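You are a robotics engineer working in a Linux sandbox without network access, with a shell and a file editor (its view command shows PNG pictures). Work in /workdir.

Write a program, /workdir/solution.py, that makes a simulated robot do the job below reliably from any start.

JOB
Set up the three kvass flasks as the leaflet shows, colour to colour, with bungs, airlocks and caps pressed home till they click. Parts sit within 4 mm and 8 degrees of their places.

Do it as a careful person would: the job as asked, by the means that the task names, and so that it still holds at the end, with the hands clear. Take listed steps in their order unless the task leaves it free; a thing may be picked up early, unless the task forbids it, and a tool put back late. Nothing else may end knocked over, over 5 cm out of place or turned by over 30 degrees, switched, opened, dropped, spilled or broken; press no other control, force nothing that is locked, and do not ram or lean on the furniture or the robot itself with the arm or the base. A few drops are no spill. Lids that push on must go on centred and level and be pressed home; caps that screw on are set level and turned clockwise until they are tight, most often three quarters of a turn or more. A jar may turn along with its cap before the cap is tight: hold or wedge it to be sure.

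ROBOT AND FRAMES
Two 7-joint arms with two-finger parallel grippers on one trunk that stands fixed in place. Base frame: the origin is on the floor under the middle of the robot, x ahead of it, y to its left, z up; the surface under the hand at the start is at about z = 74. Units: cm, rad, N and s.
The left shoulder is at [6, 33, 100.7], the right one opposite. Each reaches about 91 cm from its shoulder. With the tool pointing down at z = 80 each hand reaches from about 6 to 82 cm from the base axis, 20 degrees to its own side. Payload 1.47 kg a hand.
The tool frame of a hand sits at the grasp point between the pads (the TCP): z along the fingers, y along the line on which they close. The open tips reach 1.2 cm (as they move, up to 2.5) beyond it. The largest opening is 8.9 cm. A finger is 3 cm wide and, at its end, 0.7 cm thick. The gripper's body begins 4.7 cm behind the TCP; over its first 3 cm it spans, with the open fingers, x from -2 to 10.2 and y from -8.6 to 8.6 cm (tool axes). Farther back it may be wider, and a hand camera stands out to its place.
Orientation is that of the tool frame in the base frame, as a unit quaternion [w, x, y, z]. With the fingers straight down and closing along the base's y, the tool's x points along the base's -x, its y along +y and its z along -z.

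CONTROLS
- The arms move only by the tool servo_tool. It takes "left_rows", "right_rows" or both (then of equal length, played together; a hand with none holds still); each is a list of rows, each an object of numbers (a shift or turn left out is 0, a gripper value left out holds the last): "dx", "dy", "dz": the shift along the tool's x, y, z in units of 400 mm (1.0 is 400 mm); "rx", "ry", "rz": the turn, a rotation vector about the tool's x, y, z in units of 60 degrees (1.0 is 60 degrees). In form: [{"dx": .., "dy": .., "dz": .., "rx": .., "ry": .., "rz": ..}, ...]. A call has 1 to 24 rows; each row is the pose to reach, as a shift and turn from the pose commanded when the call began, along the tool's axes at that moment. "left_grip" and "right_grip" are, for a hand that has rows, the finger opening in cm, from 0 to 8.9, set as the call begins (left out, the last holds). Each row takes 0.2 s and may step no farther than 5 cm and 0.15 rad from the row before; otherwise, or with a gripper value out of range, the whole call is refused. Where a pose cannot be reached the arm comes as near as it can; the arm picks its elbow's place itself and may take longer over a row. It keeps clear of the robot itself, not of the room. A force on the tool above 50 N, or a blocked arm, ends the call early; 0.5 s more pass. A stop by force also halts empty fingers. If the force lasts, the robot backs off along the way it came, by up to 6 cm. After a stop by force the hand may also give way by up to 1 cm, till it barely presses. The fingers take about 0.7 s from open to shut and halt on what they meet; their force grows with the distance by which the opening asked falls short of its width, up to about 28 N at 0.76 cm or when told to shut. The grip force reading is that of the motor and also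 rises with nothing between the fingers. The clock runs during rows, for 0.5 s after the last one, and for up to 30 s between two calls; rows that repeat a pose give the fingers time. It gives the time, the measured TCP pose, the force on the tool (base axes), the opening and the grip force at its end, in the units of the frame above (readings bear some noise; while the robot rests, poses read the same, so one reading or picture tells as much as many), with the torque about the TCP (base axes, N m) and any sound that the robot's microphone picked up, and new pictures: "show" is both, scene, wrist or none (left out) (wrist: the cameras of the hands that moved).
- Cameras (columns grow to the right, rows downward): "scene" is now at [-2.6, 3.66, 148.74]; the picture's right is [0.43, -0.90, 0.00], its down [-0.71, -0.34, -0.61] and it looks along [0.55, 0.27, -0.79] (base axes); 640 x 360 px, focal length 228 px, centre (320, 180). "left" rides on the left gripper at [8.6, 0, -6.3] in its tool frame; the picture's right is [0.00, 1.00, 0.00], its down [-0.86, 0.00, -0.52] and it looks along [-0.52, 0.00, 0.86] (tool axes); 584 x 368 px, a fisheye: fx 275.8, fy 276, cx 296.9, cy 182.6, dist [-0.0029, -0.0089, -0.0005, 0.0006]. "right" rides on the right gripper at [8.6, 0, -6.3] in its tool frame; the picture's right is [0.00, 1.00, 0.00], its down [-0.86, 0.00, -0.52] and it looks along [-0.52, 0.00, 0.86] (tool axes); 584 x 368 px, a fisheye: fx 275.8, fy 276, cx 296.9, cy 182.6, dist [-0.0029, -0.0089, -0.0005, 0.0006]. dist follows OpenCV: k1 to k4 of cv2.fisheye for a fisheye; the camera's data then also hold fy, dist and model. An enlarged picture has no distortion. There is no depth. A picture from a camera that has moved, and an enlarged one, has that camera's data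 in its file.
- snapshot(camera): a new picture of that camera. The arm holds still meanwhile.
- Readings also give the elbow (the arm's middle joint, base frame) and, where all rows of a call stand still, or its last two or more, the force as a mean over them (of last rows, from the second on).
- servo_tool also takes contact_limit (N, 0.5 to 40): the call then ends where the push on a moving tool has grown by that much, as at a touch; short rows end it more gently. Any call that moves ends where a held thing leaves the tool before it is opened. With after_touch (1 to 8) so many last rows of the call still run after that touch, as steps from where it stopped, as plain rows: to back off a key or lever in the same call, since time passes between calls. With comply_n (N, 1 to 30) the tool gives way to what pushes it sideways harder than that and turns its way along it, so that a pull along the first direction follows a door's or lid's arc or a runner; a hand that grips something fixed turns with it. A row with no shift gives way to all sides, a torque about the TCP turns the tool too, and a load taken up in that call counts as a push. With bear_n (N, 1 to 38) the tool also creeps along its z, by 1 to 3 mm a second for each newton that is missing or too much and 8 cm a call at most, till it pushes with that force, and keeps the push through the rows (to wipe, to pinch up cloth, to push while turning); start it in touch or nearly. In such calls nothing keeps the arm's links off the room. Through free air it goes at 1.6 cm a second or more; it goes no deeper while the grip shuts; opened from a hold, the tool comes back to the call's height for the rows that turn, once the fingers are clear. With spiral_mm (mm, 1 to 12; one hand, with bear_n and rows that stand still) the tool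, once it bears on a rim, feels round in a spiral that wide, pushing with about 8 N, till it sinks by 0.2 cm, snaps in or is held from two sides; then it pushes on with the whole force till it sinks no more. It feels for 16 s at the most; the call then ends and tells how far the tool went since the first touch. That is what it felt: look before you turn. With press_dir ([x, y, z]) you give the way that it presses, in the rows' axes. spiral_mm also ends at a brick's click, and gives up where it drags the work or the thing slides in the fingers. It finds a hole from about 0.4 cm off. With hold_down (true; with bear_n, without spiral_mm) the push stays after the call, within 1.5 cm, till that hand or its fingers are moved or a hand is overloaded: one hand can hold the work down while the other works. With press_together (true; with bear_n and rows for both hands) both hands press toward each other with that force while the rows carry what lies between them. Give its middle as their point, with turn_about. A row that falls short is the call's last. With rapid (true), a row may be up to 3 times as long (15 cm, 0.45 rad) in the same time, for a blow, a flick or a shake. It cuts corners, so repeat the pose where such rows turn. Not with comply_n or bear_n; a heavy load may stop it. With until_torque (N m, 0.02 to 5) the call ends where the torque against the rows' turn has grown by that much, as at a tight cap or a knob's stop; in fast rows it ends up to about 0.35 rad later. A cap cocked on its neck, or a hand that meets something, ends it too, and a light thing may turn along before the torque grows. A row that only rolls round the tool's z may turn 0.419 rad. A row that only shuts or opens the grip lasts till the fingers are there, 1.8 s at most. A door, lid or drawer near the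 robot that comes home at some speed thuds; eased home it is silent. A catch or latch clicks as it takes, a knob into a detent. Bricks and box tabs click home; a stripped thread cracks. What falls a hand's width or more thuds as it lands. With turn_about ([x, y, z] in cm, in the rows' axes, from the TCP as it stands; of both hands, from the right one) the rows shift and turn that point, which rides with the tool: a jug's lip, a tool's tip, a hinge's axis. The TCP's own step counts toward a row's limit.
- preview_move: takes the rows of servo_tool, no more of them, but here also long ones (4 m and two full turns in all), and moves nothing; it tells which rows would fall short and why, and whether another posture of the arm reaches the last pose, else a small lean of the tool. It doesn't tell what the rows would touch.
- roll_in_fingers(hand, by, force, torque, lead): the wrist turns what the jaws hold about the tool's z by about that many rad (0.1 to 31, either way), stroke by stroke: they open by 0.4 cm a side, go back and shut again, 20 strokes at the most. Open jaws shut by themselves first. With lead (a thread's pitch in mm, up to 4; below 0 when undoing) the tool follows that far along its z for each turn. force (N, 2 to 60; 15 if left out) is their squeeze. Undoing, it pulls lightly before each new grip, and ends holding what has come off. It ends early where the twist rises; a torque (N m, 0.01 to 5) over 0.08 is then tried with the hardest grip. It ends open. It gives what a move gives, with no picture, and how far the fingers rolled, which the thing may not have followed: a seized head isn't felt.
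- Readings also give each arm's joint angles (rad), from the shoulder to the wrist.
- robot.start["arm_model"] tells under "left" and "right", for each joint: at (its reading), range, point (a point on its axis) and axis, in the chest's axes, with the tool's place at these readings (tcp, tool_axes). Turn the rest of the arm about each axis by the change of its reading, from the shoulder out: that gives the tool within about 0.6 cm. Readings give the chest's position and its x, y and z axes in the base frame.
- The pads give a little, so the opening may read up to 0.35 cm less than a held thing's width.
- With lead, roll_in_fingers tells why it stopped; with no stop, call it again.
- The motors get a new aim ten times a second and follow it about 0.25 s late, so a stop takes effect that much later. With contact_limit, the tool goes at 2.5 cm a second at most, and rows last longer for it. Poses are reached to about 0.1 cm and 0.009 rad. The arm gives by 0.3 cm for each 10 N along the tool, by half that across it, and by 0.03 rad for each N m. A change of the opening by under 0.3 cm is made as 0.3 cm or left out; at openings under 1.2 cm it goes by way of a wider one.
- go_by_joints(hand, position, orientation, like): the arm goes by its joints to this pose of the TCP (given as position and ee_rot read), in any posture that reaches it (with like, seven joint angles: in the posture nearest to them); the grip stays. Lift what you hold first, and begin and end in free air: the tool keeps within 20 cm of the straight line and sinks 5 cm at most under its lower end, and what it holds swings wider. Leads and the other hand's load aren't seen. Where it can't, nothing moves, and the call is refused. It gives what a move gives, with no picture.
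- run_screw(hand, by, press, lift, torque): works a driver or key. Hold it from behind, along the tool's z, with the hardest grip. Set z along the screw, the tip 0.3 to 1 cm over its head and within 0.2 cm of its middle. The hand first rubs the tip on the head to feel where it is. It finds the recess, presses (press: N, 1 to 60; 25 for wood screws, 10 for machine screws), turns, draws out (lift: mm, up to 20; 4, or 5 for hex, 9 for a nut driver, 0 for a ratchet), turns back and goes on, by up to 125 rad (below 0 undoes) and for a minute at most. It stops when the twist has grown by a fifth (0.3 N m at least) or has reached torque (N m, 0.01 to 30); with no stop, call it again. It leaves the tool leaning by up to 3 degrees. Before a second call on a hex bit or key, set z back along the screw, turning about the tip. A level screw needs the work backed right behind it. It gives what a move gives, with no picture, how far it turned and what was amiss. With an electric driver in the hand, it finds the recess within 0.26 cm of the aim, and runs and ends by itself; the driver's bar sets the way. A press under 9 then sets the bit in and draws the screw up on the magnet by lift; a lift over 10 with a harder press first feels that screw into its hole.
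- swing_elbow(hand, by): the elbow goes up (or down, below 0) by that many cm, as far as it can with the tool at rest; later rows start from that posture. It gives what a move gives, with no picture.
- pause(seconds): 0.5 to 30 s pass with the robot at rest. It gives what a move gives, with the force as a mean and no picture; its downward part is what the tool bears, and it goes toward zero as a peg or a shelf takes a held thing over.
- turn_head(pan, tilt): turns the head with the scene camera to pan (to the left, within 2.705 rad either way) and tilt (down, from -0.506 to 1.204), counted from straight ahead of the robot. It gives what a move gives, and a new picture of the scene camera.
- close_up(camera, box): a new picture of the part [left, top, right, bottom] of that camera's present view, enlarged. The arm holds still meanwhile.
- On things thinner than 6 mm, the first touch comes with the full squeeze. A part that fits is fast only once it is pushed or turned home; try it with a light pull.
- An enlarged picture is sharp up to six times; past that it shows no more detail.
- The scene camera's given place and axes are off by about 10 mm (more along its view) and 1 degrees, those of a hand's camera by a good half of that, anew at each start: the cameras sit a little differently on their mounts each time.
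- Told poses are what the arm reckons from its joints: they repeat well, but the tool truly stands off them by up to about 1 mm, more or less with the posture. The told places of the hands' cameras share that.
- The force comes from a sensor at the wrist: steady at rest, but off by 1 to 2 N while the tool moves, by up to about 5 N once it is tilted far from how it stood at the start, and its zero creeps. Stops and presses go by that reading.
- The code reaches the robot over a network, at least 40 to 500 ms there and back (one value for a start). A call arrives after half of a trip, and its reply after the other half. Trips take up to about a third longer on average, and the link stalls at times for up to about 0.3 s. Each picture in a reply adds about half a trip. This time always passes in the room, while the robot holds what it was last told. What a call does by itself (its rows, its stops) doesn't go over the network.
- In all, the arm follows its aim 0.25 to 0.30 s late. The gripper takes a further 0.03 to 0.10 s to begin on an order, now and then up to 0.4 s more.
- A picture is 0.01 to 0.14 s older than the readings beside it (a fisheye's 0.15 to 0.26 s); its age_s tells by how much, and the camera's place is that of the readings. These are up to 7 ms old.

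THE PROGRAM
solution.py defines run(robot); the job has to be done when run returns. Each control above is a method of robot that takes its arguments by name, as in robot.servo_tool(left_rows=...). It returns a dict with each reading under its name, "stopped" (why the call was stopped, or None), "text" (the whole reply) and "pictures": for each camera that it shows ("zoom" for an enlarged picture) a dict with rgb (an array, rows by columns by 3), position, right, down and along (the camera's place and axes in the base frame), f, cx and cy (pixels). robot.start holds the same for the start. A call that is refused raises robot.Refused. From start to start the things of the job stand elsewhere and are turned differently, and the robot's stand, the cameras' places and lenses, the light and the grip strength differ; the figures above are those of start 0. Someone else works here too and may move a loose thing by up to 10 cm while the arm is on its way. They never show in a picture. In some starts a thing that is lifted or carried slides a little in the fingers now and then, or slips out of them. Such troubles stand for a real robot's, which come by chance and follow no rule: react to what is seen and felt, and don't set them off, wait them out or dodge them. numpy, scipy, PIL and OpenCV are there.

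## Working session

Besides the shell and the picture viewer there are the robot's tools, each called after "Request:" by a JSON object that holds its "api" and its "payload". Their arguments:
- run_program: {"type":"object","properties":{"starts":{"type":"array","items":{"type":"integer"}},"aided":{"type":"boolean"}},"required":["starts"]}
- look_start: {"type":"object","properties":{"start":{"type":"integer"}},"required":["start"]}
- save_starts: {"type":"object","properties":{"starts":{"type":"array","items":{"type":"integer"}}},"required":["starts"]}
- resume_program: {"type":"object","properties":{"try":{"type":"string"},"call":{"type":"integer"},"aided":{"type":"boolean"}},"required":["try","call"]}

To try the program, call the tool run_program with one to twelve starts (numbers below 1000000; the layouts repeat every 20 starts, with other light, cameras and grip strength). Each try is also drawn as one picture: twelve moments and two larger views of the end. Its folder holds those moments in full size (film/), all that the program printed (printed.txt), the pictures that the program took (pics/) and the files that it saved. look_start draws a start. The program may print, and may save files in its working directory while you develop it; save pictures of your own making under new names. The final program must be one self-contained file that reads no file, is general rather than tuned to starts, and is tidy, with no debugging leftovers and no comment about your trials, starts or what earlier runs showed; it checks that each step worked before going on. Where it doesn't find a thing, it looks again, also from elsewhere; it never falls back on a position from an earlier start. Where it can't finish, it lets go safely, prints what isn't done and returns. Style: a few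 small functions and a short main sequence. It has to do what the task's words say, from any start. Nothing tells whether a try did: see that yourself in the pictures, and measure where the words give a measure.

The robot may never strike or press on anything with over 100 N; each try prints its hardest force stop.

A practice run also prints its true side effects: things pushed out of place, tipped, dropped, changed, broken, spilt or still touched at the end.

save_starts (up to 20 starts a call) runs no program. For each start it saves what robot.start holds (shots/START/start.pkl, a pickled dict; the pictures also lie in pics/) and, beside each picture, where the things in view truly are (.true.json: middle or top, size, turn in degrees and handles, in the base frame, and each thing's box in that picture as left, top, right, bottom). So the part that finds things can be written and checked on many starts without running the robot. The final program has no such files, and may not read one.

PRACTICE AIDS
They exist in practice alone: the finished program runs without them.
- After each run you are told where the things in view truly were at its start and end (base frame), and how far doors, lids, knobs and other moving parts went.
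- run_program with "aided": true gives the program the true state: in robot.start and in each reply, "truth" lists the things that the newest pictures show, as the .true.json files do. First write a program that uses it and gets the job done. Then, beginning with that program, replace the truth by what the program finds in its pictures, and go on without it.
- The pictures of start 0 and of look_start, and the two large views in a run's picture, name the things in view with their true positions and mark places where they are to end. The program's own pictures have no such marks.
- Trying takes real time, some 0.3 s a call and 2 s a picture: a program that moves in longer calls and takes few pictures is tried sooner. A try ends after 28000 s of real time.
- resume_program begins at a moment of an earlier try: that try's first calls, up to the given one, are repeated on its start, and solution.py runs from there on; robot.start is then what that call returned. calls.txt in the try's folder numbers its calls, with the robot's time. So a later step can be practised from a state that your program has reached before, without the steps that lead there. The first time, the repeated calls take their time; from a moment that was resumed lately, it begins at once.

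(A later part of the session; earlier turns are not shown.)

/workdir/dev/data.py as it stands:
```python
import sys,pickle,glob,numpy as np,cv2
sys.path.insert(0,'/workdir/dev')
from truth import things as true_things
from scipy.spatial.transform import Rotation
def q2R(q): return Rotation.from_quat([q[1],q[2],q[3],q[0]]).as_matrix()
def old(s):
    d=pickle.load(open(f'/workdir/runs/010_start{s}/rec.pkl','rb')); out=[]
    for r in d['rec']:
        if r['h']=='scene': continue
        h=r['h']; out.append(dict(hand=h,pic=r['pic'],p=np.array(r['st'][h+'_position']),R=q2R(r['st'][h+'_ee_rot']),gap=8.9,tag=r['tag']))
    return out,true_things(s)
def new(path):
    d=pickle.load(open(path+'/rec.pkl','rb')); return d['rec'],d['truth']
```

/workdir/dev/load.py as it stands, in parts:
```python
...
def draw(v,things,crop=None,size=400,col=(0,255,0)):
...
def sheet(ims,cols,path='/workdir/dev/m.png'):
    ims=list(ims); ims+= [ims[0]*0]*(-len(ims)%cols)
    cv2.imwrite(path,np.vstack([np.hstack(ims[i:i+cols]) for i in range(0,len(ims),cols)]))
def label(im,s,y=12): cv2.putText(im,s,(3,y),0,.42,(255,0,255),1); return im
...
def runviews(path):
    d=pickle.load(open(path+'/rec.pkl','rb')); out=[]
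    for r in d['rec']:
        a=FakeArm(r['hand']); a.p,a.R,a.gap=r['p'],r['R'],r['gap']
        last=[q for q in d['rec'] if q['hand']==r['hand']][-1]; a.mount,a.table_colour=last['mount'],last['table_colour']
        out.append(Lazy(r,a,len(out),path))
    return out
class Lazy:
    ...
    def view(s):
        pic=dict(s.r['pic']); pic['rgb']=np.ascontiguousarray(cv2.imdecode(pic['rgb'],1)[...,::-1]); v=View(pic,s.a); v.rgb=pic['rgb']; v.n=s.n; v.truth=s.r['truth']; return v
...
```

```bash
cd /workdir/dev && cat > t1.py <<'E'
from load import *
ims=[]
for run,ns in (('015_start5',(84,85,86,88)),('015_start10',(73,74,75,94))):
    V=runviews('/workdir/runs/'+run)
    for n in ns:
        L=V[n]; v=L.view(); print(n,[(w[:9],round(o.trust,2)) for w,i,o,_ in L.fits]); t=L.fits[0][2]
        ims.append(label(draw(v,[t],(t.middle,3 if t.kind=='bell' else 7),400),f'v{n}'))
sheet(ims,4)
E
python3 t1.py; cd ..; grep -h "measure_held" runs/01[35]*/log.txt | grep -v " 0deg\| 1deg" | cut -c1-150
```

```text
84 [('pick', 0.88)]
85 [('pick', 0.86)]
86 [('measure_h', 0.79), ('measure_h', 0.83), ('measure_h', 0.84), ('measure_h', 0.85), ('measure_h', 0.84), ('measure_h', 0.81), ('measure_h', 0.93)]
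88 [('measure_h', 1.0), ('measure_h', 0.97), ('measure_h', 0.97)]
73 [('pick', 0.85)]
74 [('pick', 0.53)]
75 [('measure_h', 0.49), ('measure_h', 0.95), ('measure_h', 0.95)]
94 [('measure_s', 0.0)]
 452.1 measure_held v60 yellow airlock [52.15  2.71 97.52] tilt 2.4 tr 0.75 ERR [ 0.15  0.01 -0.08] truetilt 2 slid [-0.08  0.06  0.12] 2deg gap 3.47
 667.3 measure_held v90 red cap [ 52.36  11.49 100.78] tilt 3.4 tr 0.98 ERR [ 0.06 -0.01 -0.02] truetilt 4 slid [0.02 0.05 0.01] 3deg gap 4.16
 385.9 measure_held v51 red airlock [57.61 19.53 98.23] tilt 4.6 tr 0.79 ERR [-0.09 -0.17  0.13] truetilt 4 slid [-0.47  0.   -0.26] 4deg gap 3.48
 747.3 measure_held v99 blue cap [ 59.04   1.76 101.3 ] tilt 4.5 tr 0.98 ERR [-0.06  0.06  0.3 ] truetilt 4 slid [ 0.18  0.02 -0.37] 4deg gap 4.2
 454.8 measure_held v57 red airlock [45.76 17.07 97.6 ] tilt 1.9 tr 0.78 ERR [ 0.26  0.07 -0.4 ] truetilt 0 slid [-0.12  0.14  0.14] 2deg gap 3.52
 652.0 measure_held v75 white bell [ 63.38  11.84 100.8 ] tilt 1.9 tr 0.95 ERR [ 0.08  0.14 -0.1 ] truetilt 0 slid [-0.34  0.03  0.31] 2deg gap 2.04
 440.4 measure_held v54 red airlock [50.26 20.9  97.56] tilt 1.9 tr 0.77 ERR [-0.14 -0.1  -0.14] truetilt 0 slid [-0.01  0.04 -0.03] 2deg gap 3.52
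 674.4 measure_held v86 white bell [ 41.71  14.53 101.41] tilt 11.2 tr 0.93 ERR [-0.49 -0.47  0.51] truetilt 0 slid [ 0.58  0.01 -0.51] 11deg gap 2.07
```

View /workdir/dev/m.png

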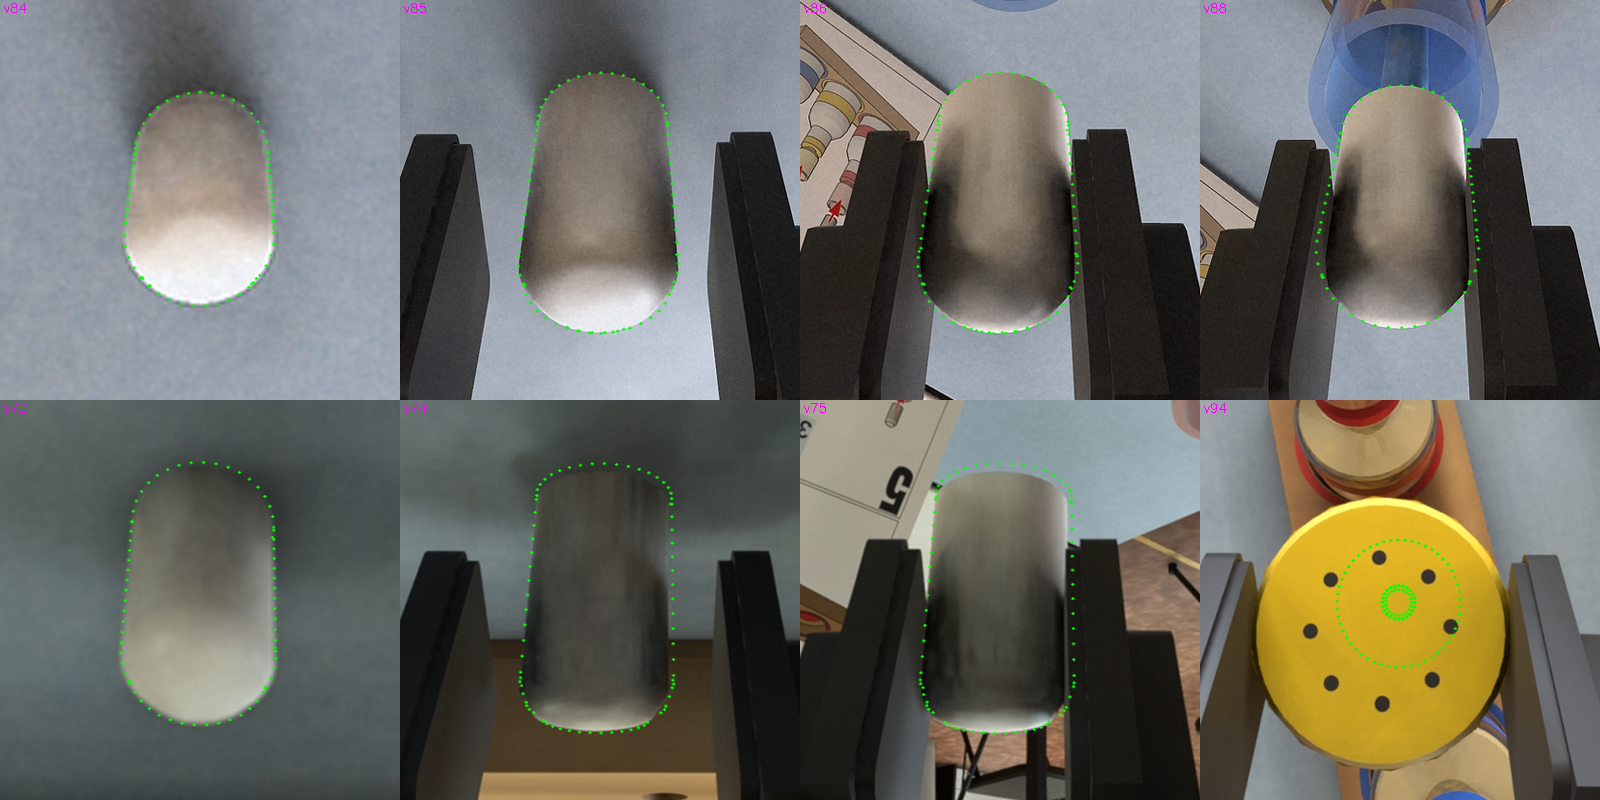

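```bash
cd /workdir && wc -l src/*.py && cat src/a_base.py src/b_things.py
```

```text
  202 src/a_base.py
  183 src/b_things.py
  193 src/c_vision.py
   53 src/d_stand.py
   84 src/e_spot.py
  222 src/f_scene.py
  341 src/g_act.py
 1278 total
"""Sets up three kvass flasks: flasks, bungs, airlocks, float bells, dust caps.

Lengths are in cm, angles of the tool in degrees, all in the robot's base frame.
"""
import itertools
from dataclasses import dataclass, replace

import cv2
import numpy as np
from scipy.optimize import least_squares
from scipy.spatial.transform import Rotation

UP = np.array([0.0, 0.0, 1.0])
COLOURS = ("red", "yellow", "blue")
STEPS = ("flask", "bung", "airlock", "bell", "cap")
CLICKING = ("bung", "airlock", "cap")
TABLE = 74.0


class Trouble(Exception):
    """A step did not work out."""


# ---------------------------------------------------------------- geometry

def unit(v):
    return v / np.maximum(np.linalg.norm(v, axis=-1, keepdims=True), 1e-9)


def apart(a, b):
    """Horizontal distance."""
    return float(np.hypot(a[0] - b[0], a[1] - b[1]))


def heading(degrees):
    return np.array([np.cos(np.radians(degrees)), np.sin(np.radians(degrees)), 0.0])


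def azimuth(v):
    return float(np.degrees(np.arctan2(v[1], v[0])))


def wrap(degrees):
    return (degrees + 180) % 360 - 180


def attitude(yaw, pitch):
    """Tool axes with the jaws closing level; a positive pitch tilts the fingers away from the camera."""
    return Rotation.from_euler("ZY", [yaw, -pitch], degrees=True).as_matrix() * [-1, 1, -1]


@dataclass
class Pose:
    """Place of the grasp point and attitude of the tool; yaw counts on past a half turn."""
    p: np.ndarray
    yaw: float
    pitch: float

    @property
    def R(self):
        return attitude(self.yaw, self.pitch)

    def shifted(self, by):
        return replace(self, p=self.p + by)

    def at_height(self, z):
        return self.shifted(UP * (z - self.p[2]))

    def towards(self, other, shift, turn):
        """Evenly spaced poses up to the other one, no more than a shift and a turn apart."""
        way, yaw, pitch = other.p - self.p, other.yaw - self.yaw, other.pitch - self.pitch
        n = int(max(np.linalg.norm(way) / shift, np.hypot(yaw, pitch) / turn)) + 1
        return [Pose(self.p + way * t, self.yaw + yaw * t, self.pitch + pitch * t) for t in np.arange(1, n + 1) / n]


# ---------------------------------------------------------------- the arms

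CAMERA_PLACE = np.array([8.6, 0.0, -6.3])
CAMERA_AXES = np.array([[0, 1, 0], [-0.8549, 0, -0.5187], [-0.5187, 0, 0.8549]]).T
REST_JOINTS = [-0.35, -0.63, -0.23, 2.14, -0.14, 1.62, -2.63]
OPEN, REACH = 8.9, 63.0


class Arm:
    def __init__(self, robot, name):
        self.robot, self.name = robot, name
        self.side = 1 if name == "left" else -1
        self.shoulder = robot.start["chest position"] + np.array(robot.start["arm_model"][name]["point"][0])
        self.rest = Pose(np.array([28.0, 52.0 * self.side, 112.0]), 60.0 * self.side, 0.0)
        self.lens = robot.start["pictures"][name]
        self.mount, self.table_colour = np.zeros(6), np.log([125.0, 130.0, 134.0])
        self.sounds = ""
        self.note(robot.start)

    def note(self, reply):
        """Takes over the readings of a reply."""
        w, x, y, z = reply[self.name + "_ee_rot"]
        self.p, self.R = np.array(reply[self.name + "_position"], float), Rotation.from_quat([x, y, z, w]).as_matrix()
        self.force, self.gap = np.array(reply[self.name + "_force"], float), reply[self.name + "_finger_gap"]
        wound = azimuth(self.p - self.shoulder) + self.side * (180 + np.degrees(reply[self.name + "_joint angles"][6]))
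        yaw = wound + wrap(azimuth(self.R[:, 1]) - 90 - wound)
        self.pose = Pose(self.p, yaw, float(np.degrees(np.arctan2(self.R[:, 2] @ heading(yaw), -self.R[2, 2]))))
        self.sounds += " ".join(line for line in reply["text"].splitlines() if line.startswith("heard"))
        return reply

    def stretch(self, pose):
        """How far the wrist is from the shoulder in a pose."""
        fingers = pose.R[:, 2]
        arm = pose.p - 24.7 * fingers - self.shoulder
        return float(np.hypot(arm @ fingers, np.linalg.norm(np.cross(arm, fingers)) - 7.6))

    def within_reach(self, pose):
        """The pose, drawn in towards the shoulder as far as is needed."""
        while self.stretch(pose) > REACH and apart(pose.p, self.shoulder) > 30:
            pose = pose.shifted(unit((self.shoulder - pose.p) * [1, 1, 0]) * (self.stretch(pose) - REACH + 0.05))
        return pose

    def winding(self, pose):
        """How far the wrist is turned on from the stop at which the camera faces the shoulder."""
        return self.side * (pose.yaw - azimuth(pose.p - self.shoulder))

    def wound(self, pose):
        """The same pose with its yaw counted as this wrist gets there."""
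        return replace(pose, yaw=pose.yaw - self.side * 360 * np.floor(self.winding(pose) / 360))

    def rows(self, poses):
        steps = [np.r_[(q.p - self.p) @ self.R / 40, Rotation.from_matrix(self.R.T @ q.R).as_rotvec() * 3 / np.pi]
                 for q in poses]
        return [dict(zip(("dx", "dy", "dz", "rx", "ry", "rz"), map(float, step))) for step in steps]

    def servo(self, rows, grip=None, **options):
        if grip is not None:
            options[self.name + "_grip"] = float(np.clip(grip, 0, OPEN))
        try:
            return self.note(self.robot.servo_tool(**{self.name + "_rows": rows}, **options))
        except self.robot.Refused as refusal:
            raise Trouble(f"a move was refused ({refusal})") from refusal

    def move(self, *goals, step=4.0, settle=1, **options):
        """Goes through the goals in straight lines; tells whether it got there without a stop."""
        path = [self.pose]
        for goal in goals:
            path += path[-1].towards(goal, step, 7.0)
        path = path[1:] + path[-1:] * settle
        for first in range(0, len(path), 20):
            if self.servo(self.rows(path[first:first + 20]), **options)["stopped"]:
                return False
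            if np.linalg.norm(self.p - path[first:first + 20][-1].p) > 0.8:
                return False
        return True

    def reaches(self, goals):
        """Whether the arm could go through the goals from where it is."""
        path = [self.pose]
        for goal in goals:
            path += path[-1].towards(goal, 80.0, 45.0)
        try:
            return "every row is in reach" in self.robot.preview_move(**{self.name + "_rows": self.rows(path[1:])})["text"]
        except self.robot.Refused:
            return False

    def set_jaws(self, gap):
        self.servo([{"dx": 0.0}] * 4, grip=gap)

    def bear_down(self, force, **options):
        self.servo([{"dx": 0.0}] * 4, bear_n=force, press_dir=(-UP @ self.R).tolist(), **options)

    def unwind(self):
        """From free air, brings the arm to its resting place with the elbow up and the wrist unwound."""
        x, y, z, w = Rotation.from_matrix(self.rest.R).as_quat()
        self.note(self.robot.go_by_joints(hand=self.name, position=self.rest.p.tolist(),
                                          orientation=[w, x, y, z], like=REST_JOINTS))

    def come_to_rest(self):
        for _ in range(6):
            before = self.p + self.R @ CAMERA_PLACE
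            self.note(self.robot.pause(seconds=0.6))
            if np.linalg.norm(self.p + self.R @ CAMERA_PLACE - before) < 0.04:
                return

    def look(self, point, radius):
        """An enlarged picture of the hand's camera that shows so many cm round a point."""
        self.come_to_rest()
        x, y, z = ((point - self.p) @ self.R - CAMERA_PLACE) @ CAMERA_AXES
        half, z = min(0.85, radius / max(z, 1.0)), max(z, 1.0)
        middle = np.clip([x / z, y / z], [-0.9, min(-0.8 + half / 2, 0)], [0.9, 0.6])
        corners = middle + half * np.array([[-1, -1], [-1, 1], [1, -1], [1, 1]])
        slope = np.maximum(np.linalg.norm(corners, axis=1, keepdims=True), 1e-6)
        u, v = (corners * np.arctan(slope) / slope * self.lens["f"] + [self.lens["cx"], self.lens["cy"]]).T
        height, width = self.lens["rgb"].shape[:2]
        box = np.clip([u[:2].max(), v[::2].max(), u[2:].min(), v[1::2].min()], 0, [width, height] * 2)
        reply = self.robot.close_up(camera=self.name, box=[int(b) for b in box])
        return View(reply["pictures"]["zoom"], self)


def viewpoint(point, yaw, pitch, height):
    """The pose at that height from which the camera has the point well clear of the fingers."""
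    R = attitude(yaw, pitch)
    sight = R @ CAMERA_AXES @ [0, -0.2, 1]
    camera = point - sight * (point[2] - height - (R @ CAMERA_PLACE)[2]) / sight[2]
    return Pose(camera - R @ CAMERA_PLACE, yaw, pitch)


# ---------------------------------------------------------------- the things

@dataclass
class Shape:
    """A body of revolution, as (height, radius) pairs from its foot up."""
    profile: list
    marks: list = ()      # further circles that show on it
    width: float = 0.0    # between the jaws
    station: float = 0.0  # height at which the jaws take it
    depth: float = 0.0    # how far the finger tips reach past that point
    seat: float = 0.0     # height of its foot over the foot of what it sits on
    opaque: list = None   # the profile of what shows through its glass
    soft: bool = False    # the jaws squash it
    smooth: bool = False  # only its outline shows

    @property
    def height(self):
        return self.profile[-1][0]

    @property
    def radius(self):
        return max(r for _, r in self.profile)


STAND_SIZE, RACK_SIZE, LEAFLET_SIZE = (10.4, 28.0, 2.9), (5.0, 19.0, 3.0), (19.4, 41.8, 26.0)
WELL_PITCH, WELL_DEPTH, IN_RACK, LEAFLET_LEAN = 8.8, 1.6, 0.55, np.radians(30)
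SHAPES = {
    "well": Shape([(0, 4.15)]),
    "floor": Shape([(0, 1.95)]),
    "flask": Shape([(0, 3.5), (7.6, 3.5), (8.7, 2.8), (9.7, 1.85), (11.8, 1.85)], [(11.8, 1.68)], 3.7, 10.9, 1.0, -1.6,
                   [(3.6, 3.49), (5.87, 3.49), (6.77, 3.25), (7.5, 3.17)]),
    "foam": Shape([(6.8, 3.25), (7.5, 3.17)]),
    "band": Shape([(3.6, 3.5), (5.9, 3.5)]),
    "bung": Shape([(0, 1.3), (1.2, 1.32), (1.2, 1.9), (2.4, 1.9)], [(2.4, 0.68)], 3.8, 1.8, 0.4, 10.6, soft=True),
    "airlock": Shape([(0.05, 0.35), (0.18, 0.47), (2.27, 0.47), (2.27, 0.8), (3.0, 0.8), (3.0, 1.6), (3.4, 1.8),
                      (7.02, 1.8), (7.02, 0.47), (7.45, 0.47), (7.6, 0.36)], [], 3.6, 4.9, 1.2, 0.2),
    "bell": Shape([(0, 1.06), (2.92, 1.06), (3.22, 0.95), (3.4, 0.72)], [], 2.1, 2.4, 0.6, 4.6, smooth=True),
    "cap": Shape([(0, 2.14), (2.02, 2.14), (2.4, 1.96)], [], 4.3, 1.4, 0.8, 6.3),
}


@dataclass(eq=False)
class Thing:
    kind: str
    colour: str
    foot: np.ndarray
    axis: np.ndarray
    trust: float = 0.0

    def __str__(self):
        return f"{self.colour} {self.kind}"

    @property
    def shape(self):
        return SHAPES[self.kind]

    @property
    def middle(self):
        return self.at(self.shape.height / 2)

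    @property
    def upright(self):
        return self.axis[2] > 0.99

    @property
    def top(self):
        return self.at(self.shape.height)

    def at(self, height):
        return self.foot + self.axis * height

    def moved(self, shift, turn=np.zeros(3)):
        """Shifted, and turned about its middle."""
        axis = Rotation.from_rotvec(turn).apply(self.axis)
        return replace(self, foot=self.middle + shift - axis * self.shape.height / 2, axis=axis)

    def circles(self, pairs, n):
        """Points round it at each (height, radius), and the outward directions."""
        a = unit(np.cross(self.axis, UP if abs(self.axis[2]) < 0.9 else [1, 0, 0]))
        angles = np.linspace(0, 2 * np.pi, n, endpoint=False)[:, None]
        out = np.cos(angles) * a + np.sin(angles) * np.cross(self.axis, a)
        return np.array([self.at(z) + r * out for z, r in pairs]), out

    def hulls(self):
        """Point sets whose convex hulls make up the body."""
        rings = self.circles(self.shape.profile, 32)[0]
        return [rings[i:i + 2].reshape(-1, 3) for i in range(max(1, len(rings) - 1))]

    def distance(self, points):
        """How far points are from it."""
        offset = points - self.foot
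        height = offset @ self.axis
        radius = np.linalg.norm(offset - height[..., None] * self.axis, axis=-1)
        return np.minimum.reduce([outside(radius - max(r0, r1), abs(height - (z0 + z1) / 2) - (z1 - z0) / 2)
                                  for (z0, r0), (z1, r1) in zip(self.shape.profile, self.shape.profile[1:]) if z1 > z0])

    def edges(self, eye):
        """Points on the rims and flanks that show from the eye, each with its edge's direction."""
        points, tangents, profile = [], [], self.shape.opaque or self.shape.profile
        for z, r in [*profile, *self.shape.marks]:
            ring, out = self.circles([(z, r)], int(14 + 22 * min(r, 2.5)))
            points.append(ring[0]), tangents.append(np.cross(self.axis, out))
        side = unit(np.cross(self.axis, eye - self.middle))
        front = np.cross(side, self.axis)
        for (z0, r0), (z1, r1) in zip(profile, profile[1:]):
            for t in (np.arange(int((z1 - z0) / 0.22)) + 0.5) / max(1, int((z1 - z0) / 0.22)):
                z, r, flare = z0 + t * (z1 - z0), r0 + t * (r1 - r0), (r1 - r0) / (z1 - z0)
                sight = eye - self.at(z)
                cos = (r + flare * (sight @ self.axis)) / max(sight @ front, 1e-6)
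                for sign in (-1, 1) if abs(cos) < 0.95 else ():
                    out = cos * front + sign * np.sqrt(1 - cos ** 2) * side
                    points.append([self.at(z) + r * out]), tangents.append([self.axis + flare * out])
        points, tangents = np.vstack(points), np.vstack(tangents)
        along = np.r_[np.geomspace(0.1, 8, 24), -np.geomspace(0.1, 3, 12 * self.shape.smooth)]
        rays = points[:, None] + unit(eye - points)[:, None] * along[:, None] - self.foot
        heights = rays @ self.axis
        radii = np.interp(heights, *np.transpose(profile), left=0, right=0)
        shown = (np.linalg.norm(rays - heights[..., None] * self.axis, axis=2) > radii - 0.02).all(axis=1)
        return points[shown], tangents[shown]


# Straight edges in the outline of an open finger, in the tool frame: from the pad's face outward, from the tip on.
FINGER_EDGES = [((1.0, 0.06, -0.05), (-1.3, 0.06, -0.05)), ((-1.44, 0.06, -0.4), (-1.44, 0.06, -2.1)),
                ((1.5, 0.3, -0.06), (1.5, 0.65, -0.06)), ((1.5, 0.81, -0.4), (1.5, 0.82, -1.5))]


@dataclass(eq=False)
class Fingers:
    """The hand's own fingers, as a thing that can be fitted to a picture."""
    middle: np.ndarray
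    R: np.ndarray
    gap: float
    kind: str = "fingers"
    colour: str = "black"
    trust: float = 0.0

    def moved(self, shift, turn):
        return replace(self, middle=self.middle + shift, R=Rotation.from_rotvec(turn).as_matrix() @ self.R)

    def edges(self, eye):
        lines = np.array([np.linspace(a, b, 12) for a, b in FINGER_EDGES]) + [0, self.gap / 2, finger_tip(self.gap)]
        lines = np.vstack([lines, lines * [1, -1, 1]]) @ self.R.T
        return self.middle + lines.reshape(-1, 3), unit(np.gradient(lines, axis=1)).reshape(-1, 3)


def corners(middle, size):
    return middle + np.array(list(itertools.product((-0.5, 0.5), repeat=3))) * size


@dataclass(eq=False)
class Block:
    """A box that stands on the table; its front may lean back."""
    foot: np.ndarray
    yaw: float
    size: tuple
    lean: float = 0.0

    @property
    def axes(self):
        return np.array([heading(self.yaw), heading(self.yaw + 90), UP])

    def hulls(self):
        points = corners(UP * self.size[2] / 2, self.size)
        if self.lean:
            points[1::2, 0] = self.size[2] * np.tan(self.lean) - self.size[0] / 2
        return [self.foot + points @ self.axes]

    def distance(self, points):
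        x, y, z = np.moveaxis((points - self.foot) @ self.axes.T, -1, 0)
        front = z * np.sin(self.lean) - (x + self.size[0] / 2) * np.cos(self.lean)
        return outside(np.maximum(front, x - self.size[0] / 2), abs(y) - self.size[1] / 2, z - self.size[2])


def outside(*gaps):
    """The distance from a body, given the distances from its faces."""
    return np.sqrt(sum(np.maximum(g, 0) ** 2 for g in gaps)) + np.minimum(np.maximum.reduce(gaps), 0)


def finger_tip(gap):
    """How far the finger tips reach beyond the grasp point."""
    return np.sqrt(5.5 ** 2 - (gap / 2 - 0.9) ** 2) - 3
```

```bash
cd /workdir && cat src/f_scene.py
```

```text
# ---------------------------------------------------------------- what is known of the table

class Scene:
    def __init__(self, wells):
        self.stacks = {colour: [well] for colour, well in wells.items()}
        self.table = wells["red"].foot[2] - STAND_SIZE[2]
        self.furniture, self.loose, self.fallen = [], [], set()

    @property
    def stand(self):
        wells = [stack[0].foot for stack in self.stacks.values()]
        a, b = max(itertools.combinations(wells, 2), key=lambda pair: apart(*pair))
        return Block((a + b) / 2 - STAND_SIZE[2] * UP, azimuth(a - b) + 90, STAND_SIZE)

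    @property
    def placed(self):
        return [thing for stack in self.stacks.values() for thing in stack[1:]]

    def obstacles(self, *but):
        return [o for o in [self.stand, *self.furniture, *self.placed, *self.loose] if o not in but]

    def seat(self, kind, colour):
        """The part as it is to sit on the stack of that colour."""
        base = self.stacks[colour][min(STEPS.index(kind), STEPS.index("bell"))]
        return Thing(kind, "white" if kind == "bell" else colour, base.at(SHAPES[kind].seat), UP)

    def guesses(self, colour, near):
        """What a patch of that colour near a point may be."""
        spot, lying, found = self.table * UP, [heading(a) for a in range(0, 360, 15)], []
        for kind in ("bell",) if colour == "white" else ("bung", "airlock", "cap"):
            axes = lying if kind == "airlock" else [UP, -UP, *lying] if (kind, colour) in self.fallen else [UP]
            found += [resting(kind, colour, spot, axis) for axis in axes]
        if colour != "white" and any(not f.lean and f.distance(near) < 7 for f in self.furniture):
            found.append(Thing("airlock", colour, spot + IN_RACK * UP, UP))
        return found

    def spot(self, view):
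        """The loose things that a picture shows."""
        hulls = [h for o in [self.stand, *self.placed, *(f for f in self.furniture if f.lean)] for h in o.hulls()]
        flasks = spot_flasks(view, self.table, hulls)
        known = [t for t in self.loose if t.kind == "flask"]
        plan = Plan(view, self.table + 1.8, hulls + [h for flask in flasks + known for h in flask.hulls()])
        return flasks + [thing for colour in (*COLOURS, "white") for thing in spot_colour(plan, colour, self.guesses)]

    def wanted(self, kind, colour):
        """How many such things there should still be on the table."""
        return (3 if kind == "bell" else 1) - sum((t.kind, t.colour) == (kind, colour) for t in self.placed)

    def learn(self, sightings):
        """Takes in sightings; of those that contradict one another the best supported ones hold."""
        def support(thing):
            return sum(t.trust for t in sightings if same(t, thing) and apart(t.middle, thing.middle) < 1) + thing.trust

        for thing in sightings:
            for known in self.loose:
                if thing.colour == "foam" and known.kind == "flask" and apart(known.foot, thing.foot) < 1.5:
                    thing.colour = known.colour
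        kept = []
        for thing in sorted(sightings, key=lambda t: (t.colour == "foam", -support(t))) + self.loose:
            room = all(apart(t.middle, thing.middle) > 0.6 * (t.shape.radius + thing.shape.radius) for t in kept)
            spare = self.wanted(thing.kind, thing.colour) - sum(same(t, thing) for t in kept)
            if room and (spare > 0 or thing.colour == "foam"):
                kept.append(thing)
        self.loose = kept


def same(a, b):
    return (a.kind, a.colour) == (b.kind, b.colour)


# ---------------------------------------------------------------- keeping clear

def hand_spheres(gap):
    """The hand as balls (x, y, z, radius) in the tool frame."""
    y, z = gap / 2, finger_tip(gap)
    finger = [(x, y + 0.35, z - back, 0.35) for x in (-1.15, -0.4, 0.4, 1.15) for back in (0.35, 1.0)]
    finger += [(x, y + 0.65, z - back, 0.65) for x in (-0.85, 0, 0.85) for back in (1.6, 2.5, 3.4)]
    finger += [(0, y + 0.9, z - 4.5, 1.4), (0, y + 2.3, z - 5.8, 1.5), (0, y + 3.5, z - 7.2, 1.7), (0, y + 3.3, z - 8.7, 1.7),
               (0, 3, -7, 2.7), (0, 2, -11, 3.8)]
    middle = [(0, 0, -7, 2.5), (-4, 0, -10, 2.6), (6, 0, -10.3, 1.9), (8.2, 0, -7, 2.3), (9.9, 0, -7.6, 2.4),
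              (0, 0, -15, 5), (0, 0, -20, 5), (0, 0, -25, 5.5), (0, 0, -29, 6)]
    return np.vstack([finger, np.multiply(finger, [1, -1, 1, 1]), middle])


def carried_spheres(held):
    """A thing that is given in the tool frame, as balls."""
    heights, radii = np.transpose(held.shape.profile)
    return np.array([[*held.at(z), 0.2 + radii[abs(heights - z) < 4].max()] for z in np.linspace(0.5, heights[-1] - 1, 4)])


def clearance(arm, poses, spheres, obstacles, table):
    """For each pose, the least distance of the balls and the forearm from the obstacles and the table."""
    places, turns = np.array([q.p for q in poses]), np.array([q.R for q in poses])
    points = places[:, None] + np.einsum("nij,kj->nki", turns, spheres[:, :3])
    wrists = places - 25 * turns[:, :, 2]
    forearm = wrists[:, None] + unit(arm.shoulder + 15 * UP - wrists)[:, None] * [[8], [16], [24]]
    points, radii = np.hstack([points, forearm]), np.r_[spheres[:, 3], 6, 6, 6]
    gaps = [points[..., 2] - table + 0.8, *(o.distance(points) for o in obstacles)]
    return (np.minimum.reduce(gaps) - radii).min(axis=1)


def blocked(eyes, point, obstacles):
    """For each eye, whether something stands in its line of sight to a point."""
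    rays = point + (np.array(eyes) - point)[:, None] * np.linspace(0.1, 1, 16)[:, None]
    return np.minimum.reduce([o.distance(rays) for o in obstacles]).min(axis=1) < 0.7


def route(arm, scene, start, goal, held=None):
    """Poses that lead up, across and down again, just high enough to pass everything."""
    spheres = np.vstack([hand_spheres(arm.gap), carried_spheres(held)]) if held else hand_spheres(arm.gap)
    if apart(start.p, goal.p) < 2 and abs(start.yaw - goal.yaw) + abs(start.pitch - goal.pitch) < 10:
        return [goal]
    lowest, best = max(start.p[2], goal.p[2], 0 if held else scene.table + 17), None
    for z in np.arange(lowest, max(lowest + 1, scene.table + 42), 3):
        across = [arm.within_reach(q) for q in [start.at_height(z), *start.at_height(z).towards(goal.at_height(z), 4, 10)]]
        room = clearance(arm, across, spheres, scene.obstacles(), scene.table).min()
        if best is None or room > best[0] + 0.3:
            best = room, across
        if room > 1.5:
            break
    return [best[1][0], *best[1][3:-1:3], best[1][-1], goal]


# ---------------------------------------------------------------- choosing how to take and set down a thing

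HOVER = 10.0


def into_hand(thing, p, R):
    return replace(thing, foot=(thing.foot - p) @ R, axis=thing.axis @ R)


def out_of_hand(held, p, R):
    return replace(held, foot=p + R @ held.foot, axis=R @ held.axis)


def opening(thing):
    return thing.shape.width + (2.0 if thing.kind == "flask" else 1.2)


def grasp_pose(thing, yaw, pitch, table):
    """The jaws round a thing, as deep as the table lets them go."""
    if abs(thing.axis[2]) < 0.99:
        yaw += (azimuth(thing.axis) - yaw + 90) % 180 - 90
    point, tilt = thing.at(thing.shape.station), np.radians(abs(pitch))
    depth = min(thing.shape.depth, (point[2] - table - 0.35 - 1.3 * np.sin(tilt)) / np.cos(tilt))
    return Pose(point + attitude(yaw, pitch)[:, 2] * (depth - finger_tip(thing.shape.width)), yaw, pitch)


def carry_pose(held, goal, yaw):
    """The pose that puts the held thing where the goal is."""
    pitch = np.degrees(np.arctan2(-held.axis[0], -held.axis[2]) - np.arctan2(goal.axis @ heading(yaw), goal.axis[2]))
    return Pose(goal.foot - attitude(yaw, pitch) @ held.foot, yaw, wrap(pitch))


def strain(arm, pose):
    """A price for stretching the arm or winding the wrist near its stops."""
    stretch, winding = max(arm.stretch(pose), arm.stretch(pose.shifted(HOVER * UP))), arm.winding(pose)
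    return (1.5 * ramp(stretch, REACH - 5, REACH) + 99 * (stretch > REACH + 0.8) + 99 * (abs(pose.pitch) > 80)
            + 2 * ramp(abs(winding - 180), 150, 180) + 0.003 * abs(winding - 70) + 2 * ramp(stretch, 28, 18))


def prices(arm, scene, poses, thing, obstacles):
    """A price for each pose at which the jaws are to open or shut on a thing."""
    spheres = np.vstack([hand_spheres(opening(thing)), hand_spheres(thing.shape.width)])
    room = clearance(arm, poses, spheres, obstacles, scene.table)
    eyes = [q.p + q.R @ CAMERA_PLACE for q in poses]
    unseen = blocked(eyes, thing.middle, obstacles) * 1.0 + blocked(eyes + HOVER * UP, thing.middle, obstacles)
    return 6 * ramp(room, 1.0, 0) ** 2 + 40 * np.maximum(-room, 0) + 1.5 * unseen + [strain(arm, q) for q in poses]


def set_downs(arm, scene, held, goal, but):
    """(price, pose) for the ways of bringing a held thing to its goal, best first."""
    yaws = np.arange(0, 360, 15) if goal.upright else azimuth(goal.axis) + np.array([0, 180])
    poses = [arm.wound(carry_pose(held, goal, yaw)) for yaw in yaws]
    under = [t for t in scene.placed if apart(t.foot, goal.foot) < 2]
    price = prices(arm, scene, poses, goal, scene.obstacles(*but, *under))
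    if under:
        price += 20 * np.maximum(0.5 - clearance(arm, poses[:1], hand_spheres(3)[-9:], under, scene.table), 0)
    return sorted(zip(price, poses), key=lambda way: way[0])


def transfers(arms, scene, thing, goal):
    """(price, arm, grasp pose, set-down pose) for the ways of taking a thing to its goal, best first."""
    ways, level_axis = [], abs(thing.axis[2]) < 0.99
    yaws = azimuth(thing.axis) + np.array([0, 180]) if level_axis else np.arange(0, 360, 15)
    for arm, pitch in itertools.product(arms, (-55, -45, -30, -15, 0, 15, 25, 33)):
        poses = [arm.wound(grasp_pose(thing, yaw, pitch, scene.table)) for yaw in yaws]
        price = prices(arm, scene, poses, thing, scene.obstacles(thing))
        for i in np.argsort(price)[:3]:
            if price[i] < 30:
                put_price, put = set_downs(arm, scene, into_hand(thing, poses[i].p, poses[i].R), goal, [thing])[0]
                slant = 45 if thing.kind == "airlock" and goal.upright else 0
                awkward = 0.04 * abs(put.pitch - slant) * goal.upright + 0.5 * (apart(arm.p, arm.rest.p) < 2)
                ways.append((price[i] + put_price + awkward, arm, poses[i], put))
    return sorted((way for way in ways if way[0] < 30), key=lambda way: way[0])


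def free_spots(scene):
    """Places among the loose things that have the most room, best first."""
    middle = scene.stand.foot
    spots = middle + np.mgrid[-16:-7:2.0, -26:21:2.0, :1].reshape(3, -1).T
    room = np.minimum.reduce([o.distance(spots + UP) for o in scene.obstacles()])
    chosen = []
    for spot in spots[np.argsort(0.08 * abs(spots[:, 1]) - np.minimum(room, 8))]:
        if all(apart(spot, other) > 7 for other in chosen):
            chosen.append(spot)
    return chosen[:3]


def detours(arms, scene, thing, goal):
    """(price, arm, grasp pose, set-down pose, stopover) for laying a thing down so that it can then be taken to its goal."""
    axes = [heading(a) for a in range(-90, 91, 30)] * (not thing.upright) + [UP] * (thing.kind != "airlock")
    ways = []
    for spot, axis in itertools.product(free_spots(scene), axes):
        stop = resting(thing.kind, thing.colour, spot, axis)
        there = transfers(arms, scene, thing, stop)
        onward = there and transfers(arms, scene, stop, goal)
        ways += [(price + onward[0][0] + 3, *way, stop) for price, *way in there[:2] if onward]
    return ways
```

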